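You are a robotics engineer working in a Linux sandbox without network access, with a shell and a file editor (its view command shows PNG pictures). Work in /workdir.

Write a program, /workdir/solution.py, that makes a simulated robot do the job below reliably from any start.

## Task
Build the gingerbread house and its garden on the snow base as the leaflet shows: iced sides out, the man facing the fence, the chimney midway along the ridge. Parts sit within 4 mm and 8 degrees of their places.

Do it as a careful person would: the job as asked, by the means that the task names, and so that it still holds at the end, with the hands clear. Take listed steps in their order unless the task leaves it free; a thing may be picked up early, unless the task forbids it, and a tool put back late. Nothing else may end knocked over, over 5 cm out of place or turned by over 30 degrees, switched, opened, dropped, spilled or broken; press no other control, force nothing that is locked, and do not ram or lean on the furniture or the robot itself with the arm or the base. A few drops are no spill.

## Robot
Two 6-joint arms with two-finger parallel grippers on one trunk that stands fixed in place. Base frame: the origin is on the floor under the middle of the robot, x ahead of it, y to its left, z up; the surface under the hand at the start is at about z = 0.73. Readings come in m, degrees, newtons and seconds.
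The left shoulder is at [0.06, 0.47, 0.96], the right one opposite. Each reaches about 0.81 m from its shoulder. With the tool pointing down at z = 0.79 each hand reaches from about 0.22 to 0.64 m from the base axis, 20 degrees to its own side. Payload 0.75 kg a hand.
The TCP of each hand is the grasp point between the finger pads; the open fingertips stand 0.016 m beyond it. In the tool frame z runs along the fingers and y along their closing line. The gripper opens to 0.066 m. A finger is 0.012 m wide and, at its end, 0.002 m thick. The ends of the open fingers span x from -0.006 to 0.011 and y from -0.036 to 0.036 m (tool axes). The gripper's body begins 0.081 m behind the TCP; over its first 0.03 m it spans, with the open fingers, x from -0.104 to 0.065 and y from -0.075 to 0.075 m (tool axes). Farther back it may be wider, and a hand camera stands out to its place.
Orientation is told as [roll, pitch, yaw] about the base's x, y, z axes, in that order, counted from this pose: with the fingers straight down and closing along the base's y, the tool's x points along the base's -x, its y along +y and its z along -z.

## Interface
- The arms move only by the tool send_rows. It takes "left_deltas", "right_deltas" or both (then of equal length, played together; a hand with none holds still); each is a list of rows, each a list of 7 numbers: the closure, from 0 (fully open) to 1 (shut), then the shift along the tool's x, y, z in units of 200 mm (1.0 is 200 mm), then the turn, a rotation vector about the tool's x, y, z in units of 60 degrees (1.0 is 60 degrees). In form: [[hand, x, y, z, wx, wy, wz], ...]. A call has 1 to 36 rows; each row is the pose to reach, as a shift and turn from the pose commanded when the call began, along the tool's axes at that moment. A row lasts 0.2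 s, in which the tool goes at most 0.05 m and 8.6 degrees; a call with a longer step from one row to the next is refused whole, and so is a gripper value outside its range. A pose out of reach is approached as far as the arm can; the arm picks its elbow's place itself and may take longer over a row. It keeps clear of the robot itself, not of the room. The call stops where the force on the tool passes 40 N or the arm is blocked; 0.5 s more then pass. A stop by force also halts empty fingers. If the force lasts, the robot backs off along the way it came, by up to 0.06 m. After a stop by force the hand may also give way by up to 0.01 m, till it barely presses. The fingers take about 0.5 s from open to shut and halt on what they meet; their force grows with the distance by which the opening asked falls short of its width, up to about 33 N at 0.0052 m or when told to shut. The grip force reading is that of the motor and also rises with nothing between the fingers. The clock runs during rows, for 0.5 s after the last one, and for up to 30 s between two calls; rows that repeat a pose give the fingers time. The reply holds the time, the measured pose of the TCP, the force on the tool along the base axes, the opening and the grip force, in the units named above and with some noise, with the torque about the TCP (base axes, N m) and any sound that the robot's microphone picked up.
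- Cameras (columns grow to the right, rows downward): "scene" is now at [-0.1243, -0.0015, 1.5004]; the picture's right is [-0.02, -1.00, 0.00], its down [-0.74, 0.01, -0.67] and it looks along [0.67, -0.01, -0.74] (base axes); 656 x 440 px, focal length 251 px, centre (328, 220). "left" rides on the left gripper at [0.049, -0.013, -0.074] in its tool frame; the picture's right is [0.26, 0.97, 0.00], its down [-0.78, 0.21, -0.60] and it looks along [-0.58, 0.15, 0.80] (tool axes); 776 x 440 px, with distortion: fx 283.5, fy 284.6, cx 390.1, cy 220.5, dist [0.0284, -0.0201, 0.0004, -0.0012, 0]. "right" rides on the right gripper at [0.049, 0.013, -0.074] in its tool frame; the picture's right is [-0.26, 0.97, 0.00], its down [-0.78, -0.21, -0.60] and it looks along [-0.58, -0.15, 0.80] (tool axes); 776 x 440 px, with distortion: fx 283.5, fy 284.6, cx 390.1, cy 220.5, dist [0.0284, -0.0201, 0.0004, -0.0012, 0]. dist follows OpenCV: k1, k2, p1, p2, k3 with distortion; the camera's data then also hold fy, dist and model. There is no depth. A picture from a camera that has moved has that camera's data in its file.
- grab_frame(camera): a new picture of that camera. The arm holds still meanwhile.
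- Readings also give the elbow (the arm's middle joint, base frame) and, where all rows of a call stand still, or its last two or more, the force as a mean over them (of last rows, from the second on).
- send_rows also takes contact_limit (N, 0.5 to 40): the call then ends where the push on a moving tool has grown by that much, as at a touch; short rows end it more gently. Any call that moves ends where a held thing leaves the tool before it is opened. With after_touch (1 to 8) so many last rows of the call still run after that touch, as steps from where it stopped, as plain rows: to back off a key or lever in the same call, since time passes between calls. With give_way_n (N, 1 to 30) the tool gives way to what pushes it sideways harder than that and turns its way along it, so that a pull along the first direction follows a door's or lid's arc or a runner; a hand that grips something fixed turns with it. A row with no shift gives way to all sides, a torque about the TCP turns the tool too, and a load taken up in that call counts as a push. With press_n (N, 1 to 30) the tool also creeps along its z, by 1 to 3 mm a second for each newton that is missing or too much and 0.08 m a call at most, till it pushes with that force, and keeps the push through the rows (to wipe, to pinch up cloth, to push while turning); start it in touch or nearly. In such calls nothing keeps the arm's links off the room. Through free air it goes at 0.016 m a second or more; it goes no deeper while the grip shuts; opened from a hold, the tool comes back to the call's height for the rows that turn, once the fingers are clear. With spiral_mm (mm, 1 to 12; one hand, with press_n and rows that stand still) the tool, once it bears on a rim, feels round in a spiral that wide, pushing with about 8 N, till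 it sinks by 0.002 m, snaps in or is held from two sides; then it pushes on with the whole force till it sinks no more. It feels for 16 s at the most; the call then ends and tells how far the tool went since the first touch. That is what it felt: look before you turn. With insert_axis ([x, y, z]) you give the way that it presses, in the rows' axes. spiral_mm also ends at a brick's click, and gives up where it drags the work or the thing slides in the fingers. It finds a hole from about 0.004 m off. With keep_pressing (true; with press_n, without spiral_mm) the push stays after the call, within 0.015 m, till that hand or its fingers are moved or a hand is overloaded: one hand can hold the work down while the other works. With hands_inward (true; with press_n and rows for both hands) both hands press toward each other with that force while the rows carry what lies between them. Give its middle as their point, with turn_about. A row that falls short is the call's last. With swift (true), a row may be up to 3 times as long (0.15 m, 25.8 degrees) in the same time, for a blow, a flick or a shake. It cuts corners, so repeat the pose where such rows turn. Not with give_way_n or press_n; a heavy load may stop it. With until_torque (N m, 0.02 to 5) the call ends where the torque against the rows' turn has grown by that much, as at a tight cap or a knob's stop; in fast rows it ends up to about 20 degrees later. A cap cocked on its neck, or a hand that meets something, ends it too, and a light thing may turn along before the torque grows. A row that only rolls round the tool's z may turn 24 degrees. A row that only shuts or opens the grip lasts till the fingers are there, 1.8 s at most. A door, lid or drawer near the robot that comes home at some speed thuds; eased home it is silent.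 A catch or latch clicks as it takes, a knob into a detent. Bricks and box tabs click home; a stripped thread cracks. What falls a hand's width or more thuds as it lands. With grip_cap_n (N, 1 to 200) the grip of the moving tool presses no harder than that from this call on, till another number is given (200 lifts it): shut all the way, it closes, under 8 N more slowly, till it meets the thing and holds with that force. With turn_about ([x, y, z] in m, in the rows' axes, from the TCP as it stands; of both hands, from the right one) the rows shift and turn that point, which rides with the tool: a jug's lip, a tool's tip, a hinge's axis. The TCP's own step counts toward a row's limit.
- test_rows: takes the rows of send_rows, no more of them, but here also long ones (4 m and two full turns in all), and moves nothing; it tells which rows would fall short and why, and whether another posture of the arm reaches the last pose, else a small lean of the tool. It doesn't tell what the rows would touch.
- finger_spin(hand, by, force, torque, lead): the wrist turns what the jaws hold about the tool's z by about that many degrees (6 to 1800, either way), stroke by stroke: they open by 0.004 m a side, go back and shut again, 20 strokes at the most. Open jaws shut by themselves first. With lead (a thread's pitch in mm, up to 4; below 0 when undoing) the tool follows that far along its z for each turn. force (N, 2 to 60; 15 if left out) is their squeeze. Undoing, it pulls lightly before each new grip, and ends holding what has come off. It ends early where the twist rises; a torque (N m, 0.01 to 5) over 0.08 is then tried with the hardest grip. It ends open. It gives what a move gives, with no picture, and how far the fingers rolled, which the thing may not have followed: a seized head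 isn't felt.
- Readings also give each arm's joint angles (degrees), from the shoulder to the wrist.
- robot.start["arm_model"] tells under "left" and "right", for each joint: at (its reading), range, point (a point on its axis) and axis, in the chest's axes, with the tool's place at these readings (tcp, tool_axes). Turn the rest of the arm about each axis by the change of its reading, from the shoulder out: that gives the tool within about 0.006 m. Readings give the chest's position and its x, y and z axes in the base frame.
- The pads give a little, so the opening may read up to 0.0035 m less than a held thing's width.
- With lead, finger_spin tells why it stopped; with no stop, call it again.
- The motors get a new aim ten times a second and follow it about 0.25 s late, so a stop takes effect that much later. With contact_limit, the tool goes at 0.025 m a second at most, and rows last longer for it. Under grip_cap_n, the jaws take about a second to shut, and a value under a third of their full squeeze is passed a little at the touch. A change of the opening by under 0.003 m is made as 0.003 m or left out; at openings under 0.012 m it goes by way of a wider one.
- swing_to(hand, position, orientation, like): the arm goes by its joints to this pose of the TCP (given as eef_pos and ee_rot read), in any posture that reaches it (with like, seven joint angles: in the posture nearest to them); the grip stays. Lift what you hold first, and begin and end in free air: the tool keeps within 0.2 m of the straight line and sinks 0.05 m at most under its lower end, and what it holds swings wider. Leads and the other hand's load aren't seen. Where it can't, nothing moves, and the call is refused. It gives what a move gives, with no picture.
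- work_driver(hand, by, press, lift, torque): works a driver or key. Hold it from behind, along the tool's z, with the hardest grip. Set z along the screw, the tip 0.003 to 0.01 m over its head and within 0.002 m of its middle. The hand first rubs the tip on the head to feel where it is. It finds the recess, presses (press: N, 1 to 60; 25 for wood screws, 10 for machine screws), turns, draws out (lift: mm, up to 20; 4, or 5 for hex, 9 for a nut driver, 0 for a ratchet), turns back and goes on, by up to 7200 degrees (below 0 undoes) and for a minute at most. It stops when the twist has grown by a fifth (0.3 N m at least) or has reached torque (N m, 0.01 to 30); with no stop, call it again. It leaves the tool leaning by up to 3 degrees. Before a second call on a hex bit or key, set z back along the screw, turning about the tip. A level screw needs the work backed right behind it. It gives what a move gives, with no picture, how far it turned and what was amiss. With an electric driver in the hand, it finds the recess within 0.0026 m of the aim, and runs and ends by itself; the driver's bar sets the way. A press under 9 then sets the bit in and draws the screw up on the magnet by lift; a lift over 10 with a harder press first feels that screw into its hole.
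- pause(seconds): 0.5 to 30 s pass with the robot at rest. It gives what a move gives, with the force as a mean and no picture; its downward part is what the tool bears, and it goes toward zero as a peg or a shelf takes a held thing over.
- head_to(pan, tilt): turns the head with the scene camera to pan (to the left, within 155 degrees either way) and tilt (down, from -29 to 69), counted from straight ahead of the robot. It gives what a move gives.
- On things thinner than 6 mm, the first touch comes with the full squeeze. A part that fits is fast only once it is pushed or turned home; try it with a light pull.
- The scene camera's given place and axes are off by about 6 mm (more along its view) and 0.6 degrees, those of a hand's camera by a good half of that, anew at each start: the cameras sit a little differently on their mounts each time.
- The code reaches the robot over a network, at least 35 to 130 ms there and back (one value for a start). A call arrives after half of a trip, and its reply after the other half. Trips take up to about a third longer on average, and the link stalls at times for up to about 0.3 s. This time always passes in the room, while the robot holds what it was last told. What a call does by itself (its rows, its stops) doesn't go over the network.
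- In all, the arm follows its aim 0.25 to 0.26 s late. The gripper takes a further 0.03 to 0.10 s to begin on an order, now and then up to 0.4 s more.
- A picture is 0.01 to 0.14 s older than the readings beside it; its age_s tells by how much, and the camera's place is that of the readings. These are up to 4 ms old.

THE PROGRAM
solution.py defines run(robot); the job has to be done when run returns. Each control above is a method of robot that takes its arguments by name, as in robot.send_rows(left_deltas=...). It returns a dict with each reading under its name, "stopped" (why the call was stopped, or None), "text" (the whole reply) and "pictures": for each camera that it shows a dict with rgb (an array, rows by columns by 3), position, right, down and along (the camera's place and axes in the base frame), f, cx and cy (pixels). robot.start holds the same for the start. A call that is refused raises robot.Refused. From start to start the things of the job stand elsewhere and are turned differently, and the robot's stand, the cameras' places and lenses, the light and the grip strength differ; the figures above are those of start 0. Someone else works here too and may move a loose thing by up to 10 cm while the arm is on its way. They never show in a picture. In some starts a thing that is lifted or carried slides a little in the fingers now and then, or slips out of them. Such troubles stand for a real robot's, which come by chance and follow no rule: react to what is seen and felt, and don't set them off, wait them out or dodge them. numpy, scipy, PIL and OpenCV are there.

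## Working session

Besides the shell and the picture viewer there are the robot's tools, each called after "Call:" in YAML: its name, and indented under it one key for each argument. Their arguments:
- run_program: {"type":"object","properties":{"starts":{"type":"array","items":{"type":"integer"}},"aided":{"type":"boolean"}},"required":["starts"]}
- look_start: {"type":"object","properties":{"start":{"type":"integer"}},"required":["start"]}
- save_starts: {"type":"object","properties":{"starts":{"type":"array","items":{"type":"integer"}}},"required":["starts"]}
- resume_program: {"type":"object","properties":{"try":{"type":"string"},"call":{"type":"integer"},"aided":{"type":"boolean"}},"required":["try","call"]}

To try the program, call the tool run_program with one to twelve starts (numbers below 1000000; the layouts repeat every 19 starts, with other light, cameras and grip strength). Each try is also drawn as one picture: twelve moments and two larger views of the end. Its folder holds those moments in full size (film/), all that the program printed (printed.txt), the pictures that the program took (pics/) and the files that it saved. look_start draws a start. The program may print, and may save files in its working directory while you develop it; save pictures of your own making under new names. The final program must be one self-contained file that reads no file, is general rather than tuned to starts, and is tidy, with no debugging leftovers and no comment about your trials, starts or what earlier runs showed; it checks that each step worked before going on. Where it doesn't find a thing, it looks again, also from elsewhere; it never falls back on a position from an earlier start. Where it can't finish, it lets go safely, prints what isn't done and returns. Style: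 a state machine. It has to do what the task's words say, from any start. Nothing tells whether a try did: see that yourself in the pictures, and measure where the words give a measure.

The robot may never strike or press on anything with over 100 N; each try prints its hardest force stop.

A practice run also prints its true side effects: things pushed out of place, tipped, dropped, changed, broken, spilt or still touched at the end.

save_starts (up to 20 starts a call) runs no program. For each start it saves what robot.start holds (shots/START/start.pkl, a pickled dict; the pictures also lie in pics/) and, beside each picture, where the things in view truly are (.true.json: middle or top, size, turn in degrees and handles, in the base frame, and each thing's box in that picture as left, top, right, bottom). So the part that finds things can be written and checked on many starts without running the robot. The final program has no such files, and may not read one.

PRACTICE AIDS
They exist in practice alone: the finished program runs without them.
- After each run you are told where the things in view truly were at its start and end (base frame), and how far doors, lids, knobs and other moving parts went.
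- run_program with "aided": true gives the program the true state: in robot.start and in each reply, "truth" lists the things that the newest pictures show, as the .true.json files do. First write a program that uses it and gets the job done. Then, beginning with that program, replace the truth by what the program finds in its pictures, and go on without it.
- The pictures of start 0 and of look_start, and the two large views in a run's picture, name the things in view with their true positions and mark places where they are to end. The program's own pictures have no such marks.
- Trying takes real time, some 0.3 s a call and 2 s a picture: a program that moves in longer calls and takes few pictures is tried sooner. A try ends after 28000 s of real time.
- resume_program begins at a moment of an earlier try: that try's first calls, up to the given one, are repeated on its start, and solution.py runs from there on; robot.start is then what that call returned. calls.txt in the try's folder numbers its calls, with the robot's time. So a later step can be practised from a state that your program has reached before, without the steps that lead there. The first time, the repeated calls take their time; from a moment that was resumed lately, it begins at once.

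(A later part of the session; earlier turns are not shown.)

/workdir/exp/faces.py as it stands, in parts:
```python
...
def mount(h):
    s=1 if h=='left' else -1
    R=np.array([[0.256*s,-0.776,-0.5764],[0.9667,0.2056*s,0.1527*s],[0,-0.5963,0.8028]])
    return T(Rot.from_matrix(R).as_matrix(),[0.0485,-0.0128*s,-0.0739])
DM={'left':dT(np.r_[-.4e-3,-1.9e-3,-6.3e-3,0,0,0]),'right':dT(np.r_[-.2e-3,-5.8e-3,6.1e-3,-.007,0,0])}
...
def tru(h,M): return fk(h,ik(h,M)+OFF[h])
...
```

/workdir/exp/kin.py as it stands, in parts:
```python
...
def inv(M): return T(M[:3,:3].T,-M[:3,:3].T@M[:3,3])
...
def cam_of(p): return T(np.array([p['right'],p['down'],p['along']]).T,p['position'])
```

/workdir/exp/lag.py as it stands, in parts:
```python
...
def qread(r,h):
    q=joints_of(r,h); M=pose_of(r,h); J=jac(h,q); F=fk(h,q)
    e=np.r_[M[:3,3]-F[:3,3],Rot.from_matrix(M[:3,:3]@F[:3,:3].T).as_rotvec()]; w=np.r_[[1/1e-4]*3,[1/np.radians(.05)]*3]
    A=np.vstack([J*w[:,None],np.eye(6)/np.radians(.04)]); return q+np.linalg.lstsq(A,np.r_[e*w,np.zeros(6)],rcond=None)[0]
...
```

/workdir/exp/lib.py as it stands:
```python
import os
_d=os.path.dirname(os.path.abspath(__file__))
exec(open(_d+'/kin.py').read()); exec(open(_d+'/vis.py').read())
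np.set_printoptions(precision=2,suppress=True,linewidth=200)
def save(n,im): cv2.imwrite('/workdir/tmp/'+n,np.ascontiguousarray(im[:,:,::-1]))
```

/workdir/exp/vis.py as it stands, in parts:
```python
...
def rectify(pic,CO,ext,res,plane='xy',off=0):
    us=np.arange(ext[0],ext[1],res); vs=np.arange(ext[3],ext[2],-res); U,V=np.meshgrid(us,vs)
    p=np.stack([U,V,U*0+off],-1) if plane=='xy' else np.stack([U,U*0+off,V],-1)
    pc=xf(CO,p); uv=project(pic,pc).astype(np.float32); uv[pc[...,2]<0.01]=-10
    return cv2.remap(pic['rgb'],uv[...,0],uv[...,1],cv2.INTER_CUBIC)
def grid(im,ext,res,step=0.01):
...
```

View /workdir/tmp/m.png

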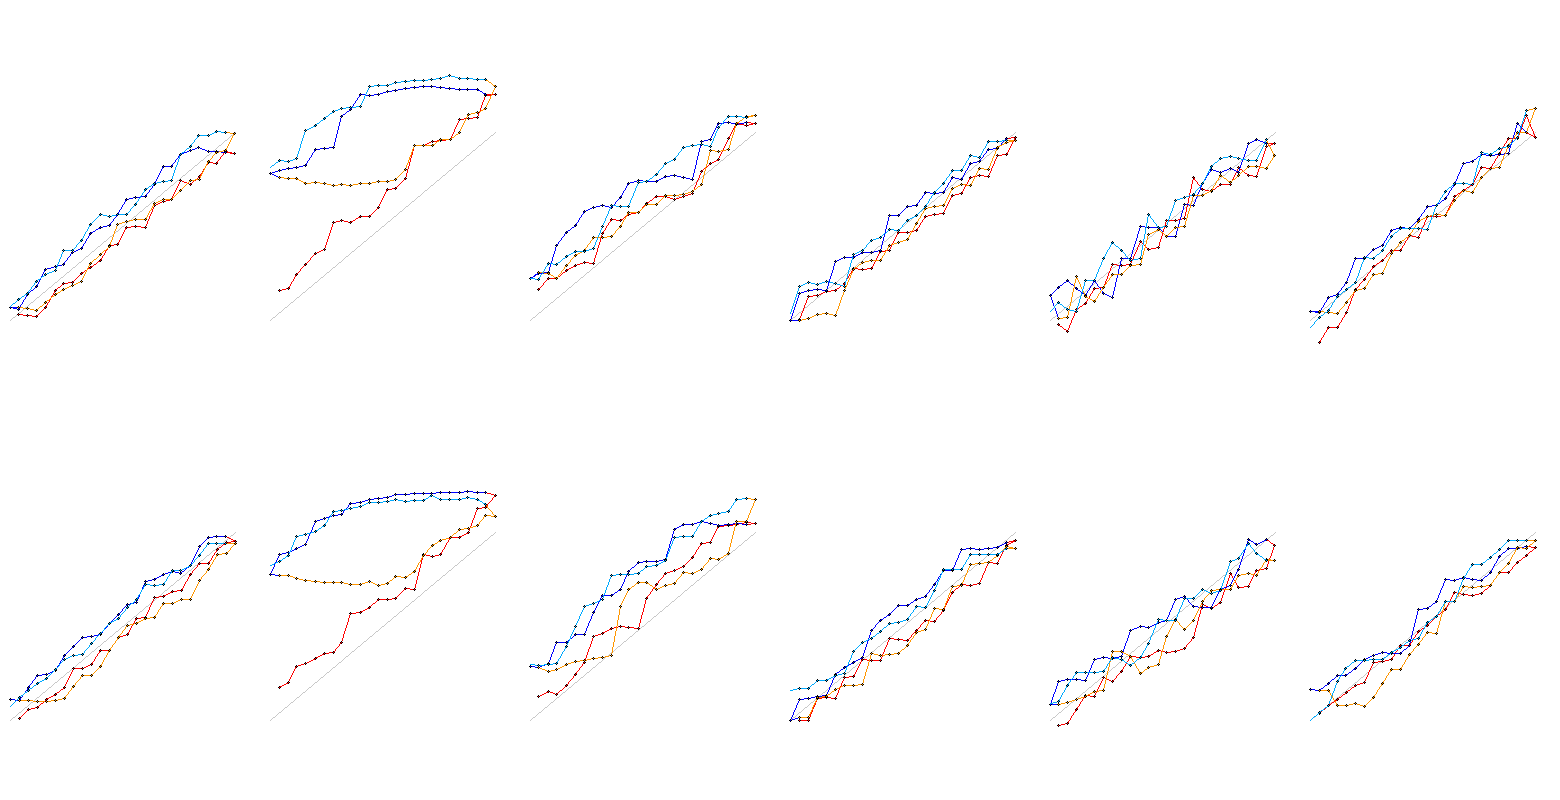

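```bash
cd /workdir && cat > exp/t1.py <<'E'
import sys; sys.path.insert(0,'exp')
from lag import *
L=pickle.load(open('runs/005_start14/log.pkl','rb'))
for j in range(6):
    E=np.array([np.degrees(qread(r,'left')-q) for jj,d,q,r in L if jj==j])
    print(j,np.diff(E,axis=0).std(0))
    if j in(1,5): print(E.T)
E
python3 exp/t1.py
```

```text
0 [0.14 0.02 0.1  0.04 0.13 0.11]
1 [0.02 0.31 0.06 0.08 0.18 0.08]
[[-0.06 -0.03 -0.04 -0.02 -0.04 -0.03 -0.01 -0.02  0.   -0.02 -0.02 -0.02 -0.03 -0.    0.    0.    0.02  0.03 -0.01  0.01 -0.    0.   -0.02 -0.02]
 [ 0.61  0.25  0.42  0.34  0.38  0.19  0.96  1.46  1.93  1.97  2.07  2.22  2.27  2.19  2.11  2.21  2.21  2.32  1.79  1.27  0.79  0.56  0.53  0.72]
 [ 0.13  0.2   0.22  0.23  0.24  0.38  0.47  0.43  0.44  0.42  0.41  0.33  0.19  0.21  0.11  0.12  0.13  0.03  0.04  0.05  0.03  0.02  0.04  0.04]
 [ 0.01  0.02  0.01  0.13 -0.09  0.01  0.01  0.04  0.02  0.04  0.01  0.07  0.07 -0.09 -0.08 -0.08 -0.1  -0.09  0.08  0.1   0.09  0.09  0.08  0.07]
 [ 0.26  0.06  0.26  0.08  0.08 -0.17 -0.2   0.16  0.13  0.15  0.16  0.23  0.35  0.34  0.43  0.36  0.36  0.46  0.35 -0.    0.25  0.23 -0.05  0.26]
 [ 0.29  0.2   0.2   0.23  0.21  0.21  0.21  0.21  0.32  0.01  0.01  0.   -0.    0.13  0.13  0.13  0.14  0.14  0.1   0.11  0.11  0.21  0.2   0.2 ]]
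2 [0.01 0.01 0.26 0.02 0.22 0.03]
3 [0.02 0.02 0.09 0.28 0.17 0.08]
4 [0.01 0.02 0.06 0.05 0.25 0.05]
5 [0.01 0.01 0.05 0.04 0.07 0.32]
[[-0.03 -0.03 -0.03 -0.03 -0.04 -0.03 -0.04 -0.04 -0.03 -0.04 -0.03 -0.04 -0.03 -0.05 -0.05 -0.05 -0.04 -0.05 -0.04 -0.02 -0.02 -0.01 -0.02 -0.02]
 [ 1.28  1.3   1.29  1.28  1.29  1.32  1.32  1.32  1.33  1.37  1.37  1.38  1.39  1.39  1.38  1.39  1.4   1.4   1.37  1.38  1.38  1.39  1.39  1.39]
 [-0.28 -0.28 -0.29 -0.28 -0.3  -0.35 -0.36 -0.53 -0.54 -0.68 -0.69 -0.69 -0.7  -0.68 -0.65 -0.65 -0.65 -0.65 -0.56 -0.56 -0.56 -0.57 -0.56 -0.55]
 [ 0.09 -0.01 -0.01 -0.09 -0.09 -0.09 -0.1  -0.1  -0.1  -0.07 -0.07 -0.08 -0.08 -0.03 -0.02 -0.04 -0.01  0.01 -0.1  -0.09 -0.08 -0.08 -0.02 -0.01]
 [ 0.35  0.34  0.44  0.38  0.44  0.46  0.46  0.66  0.66  0.76  0.75  0.74  0.74  0.74  0.68  0.68  0.67  0.67  0.46  0.46  0.48  0.47  0.48  0.48]
 [-0.1  -0.09 -0.39  0.12 -0.19 -0.68 -0.19  0.01  0.52  0.11  0.21  0.31  0.21  0.3   0.24  0.5   0.1   0.24 -0.19 -0.38  0.02 -0.18 -0.39  0.01]]
```

```bash
cd /workdir && cat > exp/t3.py <<'E'
import sys; sys.path.insert(0,'exp')
from faces import *
L4=pickle.load(open('runs/004_start14/log.pkl','rb'))
for i,e in enumerate(L4): print(i,[x if isinstance(x,str) else type(x).__name__ for x in e])
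def camtrue(h,pic): return tru(h,cam_of(pic)@inv(mount(h)))@mount(h)@DM[h]
ims=[]
for e in L4:
    pic=[x for x in e if isinstance(x,dict) and 'rgb' in x][0]
    ims.append(cv2.resize(np.ascontiguousarray(pic['rgb'][::-1,::-1]),(388,220)))
    print(np.round(pic['position'],2),end=' ')
while len(ims)%4: ims.append(ims[0]*0)
save('m.png',np.vstack([np.hstack(ims[i:i+4]) for i in range(0,len(ims),4)]))
E
python3 exp/t3.py
```

```text
0 ['leaf', 'right', 'list', 'list', 'dict', 'dict']
1 ['leaf', 'right', 'list', 'list', 'dict', 'dict']
2 ['leaf', 'right', 'list', 'list', 'dict', 'dict']
3 ['leaf', 'right', 'list', 'list', 'dict', 'dict']
4 ['leaf', 'right', 'list', 'list', 'dict', 'dict']
5 ['leaf', 'right', 'list', 'list', 'dict', 'dict']
6 ['leaf', 'right', 'list', 'list', 'dict', 'dict']
7 ['leaf', 'right', 'list', 'list', 'dict', 'dict']
8 ['rack', 'right', 'list', 'list', 'dict', 'dict']
9 ['rack', 'right', 'list', 'list', 'dict', 'dict']
10 ['rack', 'right', 'list', 'list', 'dict', 'dict']
11 ['rack', 'right', 'list', 'list', 'dict', 'dict']
12 ['rack', 'right', 'list', 'list', 'dict', 'dict']
13 ['rack', 'left', 'list', 'list', 'dict', 'dict']
14 ['rack', 'left', 'list', 'list', 'dict', 'dict']
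15 ['rack', 'left', 'list', 'list', 'dict', 'dict']
16 ['rack', 'left', 'list', 'list', 'dict', 'dict']
17 ['rack', 'left', 'list', 'list', 'dict', 'dict']
18 ['rack', 'left', 'list', 'list', 'dict', 'dict']
19 ['scene', 'scene', 'int', 'int', 'dict', 'dict']Traceback (most recent call last):
  File "/workdir/exp/t3.py", line 8, in <module>
    pic=[x for x in e if isinstance(x,dict) and 'rgb' in x][0]
        ~~~~~~~~~~~~~~~~~~~~~~~~~~~~~~~~~~~~~~~~~~~~~~~~~~~^^^
IndexError: list index out of range
```

View /workdir/tmp/m.png

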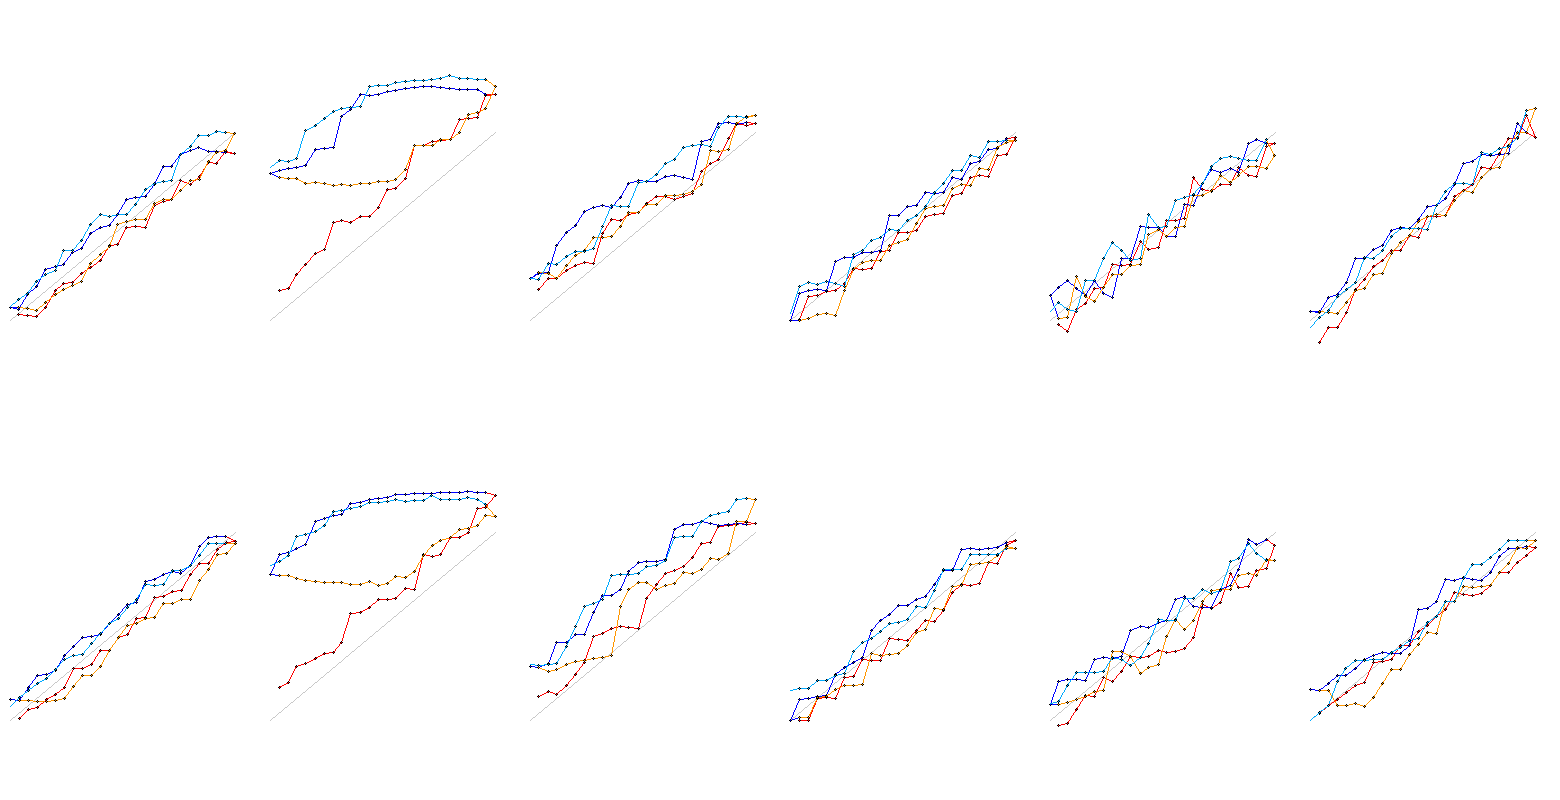

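```bash
cd /workdir && cat > exp/t3.py <<'E'
import sys; sys.path.insert(0,'exp')
from faces import *
L4=pickle.load(open('runs/004_start14/log.pkl','rb'))
def camtrue(h,pic): return tru(h,cam_of(pic)@inv(mount(h)))@mount(h)@DM[h]
def getpic(e):
    for x in e[4:]:
        if 'rgb' in x: return x
        if e[1] in x and isinstance(x[e[1]],dict): return x[e[1]]
        if 'pictures' in x and e[1] in x['pictures']: return x['pictures'][e[1]]
if __name__=='__main__':
  ims=[]
  for e in L4[8:19]:
    pic=getpic(e)
    ims.append(cv2.resize(np.ascontiguousarray(pic['rgb'][::-1,::-1]),(517,293)))
    print(np.round(pic['position'],2),end=' ')
  while len(ims)%3: ims.append(ims[0]*0)
  save('m.png',np.vstack([np.hstack(ims[i:i+3]) for i in range(0,len(ims),3)]))
E
python3 exp/t3.py
```

```text
[ 0.28 -0.27  0.93] [ 0.35 -0.27  0.93] [ 0.42 -0.27  0.93] [ 0.49 -0.27  0.93] [ 0.55 -0.27  0.93] [0.25 0.32 0.96] [0.31 0.32 0.96] [0.37 0.32 0.96] [0.43 0.32 0.96] [0.49 0.32 0.96] [0.55 0.32 0.96] 
```

View /workdir/tmp/m.png

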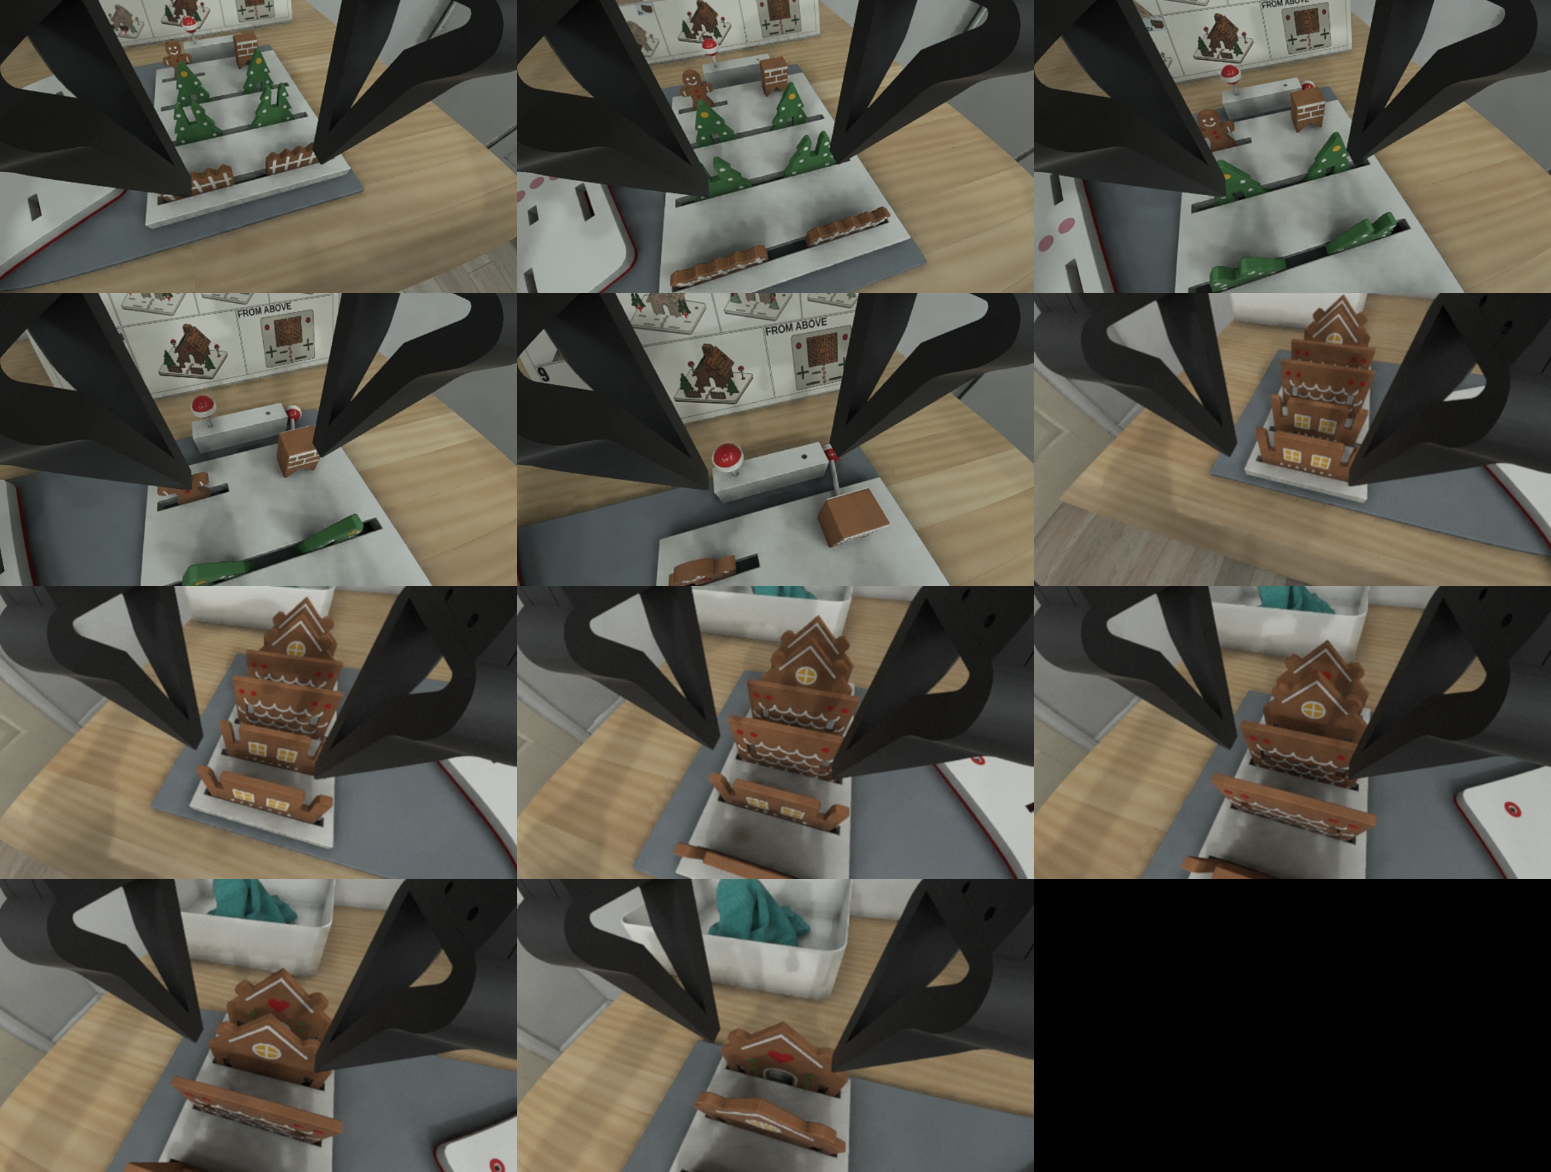

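```bash
cd /workdir && cat > exp/t4.py <<'E'
import sys; sys.path.insert(0,'exp')
from t3 import *
def mosaic(items,ext,res,z,pct=70):
    st=[]
    for h,pic in items:
        im=rectify(pic,inv(camtrue(h,pic)),ext,res,'xy',z).astype(np.float32)
        bad=cv2.dilate((im.max(2)<5).astype(np.uint8),np.ones((3,3)))>0; im[bad]=np.nan; st.append(im)
    import warnings; warnings.simplefilter('ignore')
    return grid(np.nan_to_num(np.nanpercentile(np.array(st),pct,axis=0)).astype(np.uint8),ext,res,0.02)
R=[('right',getpic(e)) for e in L4[8:13]]+[('right',L[i]['pic']) for i in (23,30,34,38,42)]
a=mosaic(R,(0.30,0.70,-0.42,-0.16),0.0003,0.752,75)
Lf=[('left',getpic(e)) for e in L4[13:19]]+[('left',L[i]['pic']) for i in (0,8,13,18)]
b=mosaic(Lf,(0.30,0.70,0.24,0.45),0.0003,0.752,80)
save('m.png',np.vstack([b,a]))
E
python3 exp/t4.py
```

```text
(no output)
```

View /workdir/tmp/m.png

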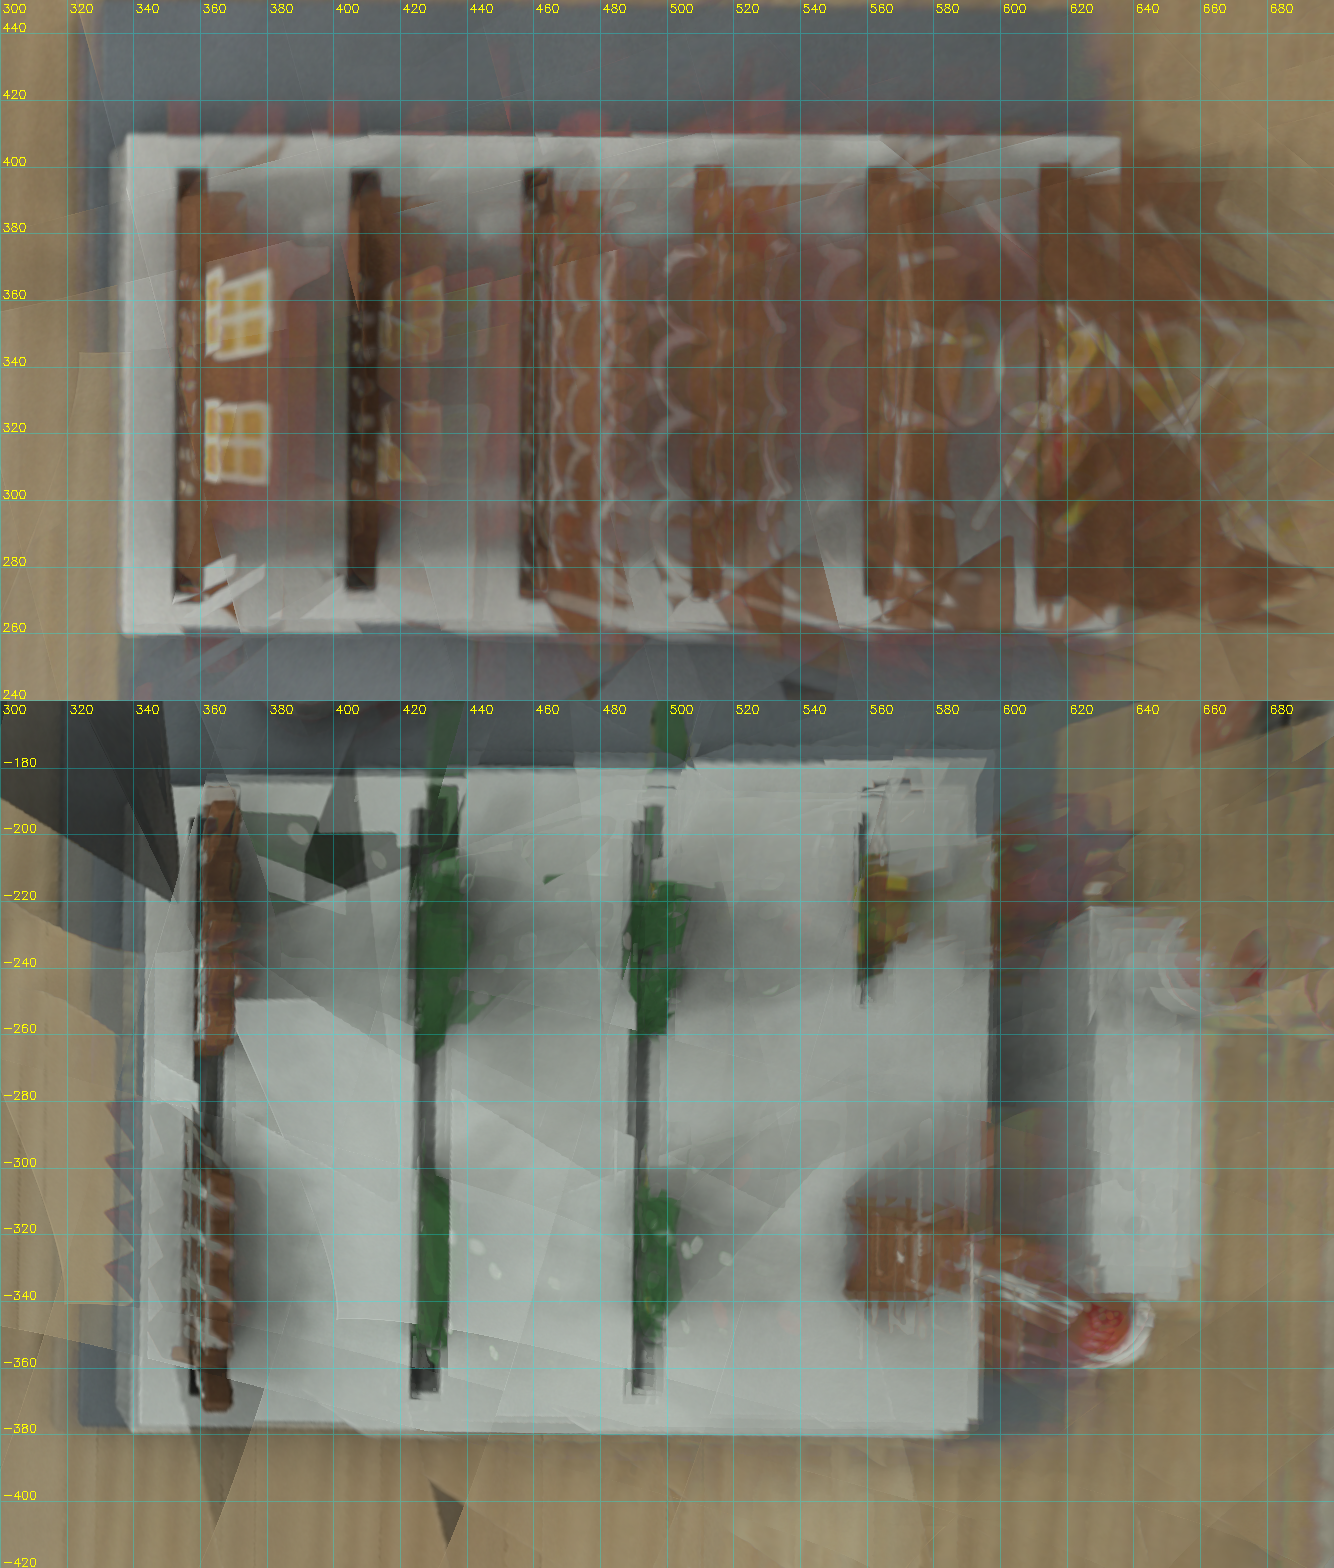

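```bash
cd /workdir && python3 exp/faces.py && python3 - <<'E'
import json
for i in range(19):
    d=json.load(open(f'/workdir/shots/{i}/pics/000_scene.true.json'))
    d=d if isinstance(d,list) else d['things']
    b=[t for t in d if t['name']=='snow base'][0]; w=[t for t in d if 'fence' in t['name']]
    sh=w[0]['centre'][0]-.367 if w else None
    print(i,b['centre'],b['yaw'],sh and round(sh,3),[(t['centre'],t['yaw'],t['tilt']) for t in d if 'lolli' in t['name']],[(t['centre'],t['yaw']) for t in d if 'chim' in t['name']])
E
```

```text
0 [0.443, 0.009, 0.746] 50.0 0.0 [([0.603, -0.312, 0.754], -153.0, 65)] [([0.567, -0.325, 0.773], -89.0)]
1 [0.52, 0.006, 0.746] -64.0 0.05 [([0.689, -0.209, 0.741], 91.0, 90)] [([0.617, -0.325, 0.773], -90.0)]
2 [0.449, -0.002, 0.746] -117.0 0.0 [([0.629, -0.315, 0.772], -90.0, 0)] [([0.567, -0.325, 0.773], -90.0)]
3 [0.546, 0.036, 0.746] 90.0 0.05 [([0.679, -0.323, 0.772], -90.0, 0)] [([0.617, -0.333, 0.773], -90.0)]
4 [0.471, 0.028, 0.746] -131.0 0.05 [([0.679, -0.315, 0.772], -90.0, 0)] [([0.617, -0.325, 0.773], -90.0)]
5 [0.412, -0.055, 0.746] 6.0 0.0 [([0.629, -0.315, 0.772], -90.0, 0)] [([0.567, -0.325, 0.773], -90.0)]
6 [0.371, 0.117, 0.746] -88.0 0.0 [([0.629, -0.315, 0.772], -90.0, 0)] [([0.567, -0.325, 0.773], -90.0)]
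7 [0.4, 0.073, 0.746] -50.0 -0.1 [([0.529, -0.315, 0.772], -90.0, 0)] [([0.467, -0.325, 0.773], -90.0)]
8 [0.489, 0.014, 0.746] -22.0 0.0 [([0.629, -0.315, 0.772], -90.0, 0)] [([0.567, -0.325, 0.773], -90.0)]
9 [0.5, 0.067, 0.746] 6.0 0.0 [([0.649, -0.316, 0.759], 101.0, 34)] [([0.567, -0.325, 0.773], -90.0)]
10 [0.434, 0.023, 0.746] -25.0 0.0 [([0.629, -0.315, 0.772], -90.0, 0)] [([0.567, -0.325, 0.773], -90.0)]
11 [0.449, 0.089, 0.746] -38.0 0.0 [([0.644, -0.148, 0.741], -108.0, 90)] [([0.567, -0.325, 0.773], -90.0)]
12 [0.444, 0.048, 0.746] -80.0 0.0 [([0.629, -0.315, 0.772], -90.0, 0)] [([0.567, -0.325, 0.773], -90.0)]
13 [0.366, -0.037, 0.746] 178.0 -0.05 [([0.594, -0.324, 0.772], 41.0, 0)] [([0.517, -0.325, 0.773], -90.0)]
14 [0.464, 0.005, 0.746] 27.0 0.0 [([0.629, -0.25, 0.772], -90.0, 0)] [([0.567, -0.325, 0.773], -90.0)]
15 [0.401, 0.109, 0.746] -90.0 -0.1 [([0.514, -0.342, 0.749], 13.0, 90)] [([0.467, -0.325, 0.773], -90.0)]
16 [0.419, 0.002, 0.746] -128.0 0.001 [([0.649, -0.311, 0.759], 86.0, 34)] [([0.569, -0.325, 0.773], -90.0)]
17 [0.42, -0.001, 0.746] -113.0 -0.05 [([0.593, -0.341, 0.741], 118.0, 90)] [([0.517, -0.325, 0.773], -90.0)]
18 [0.451, 0.016, 0.746] -172.0 0.0 [([0.629, -0.315, 0.772], -90.0, 0)] [([0.567, -0.325, 0.773], -90.0)]
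```

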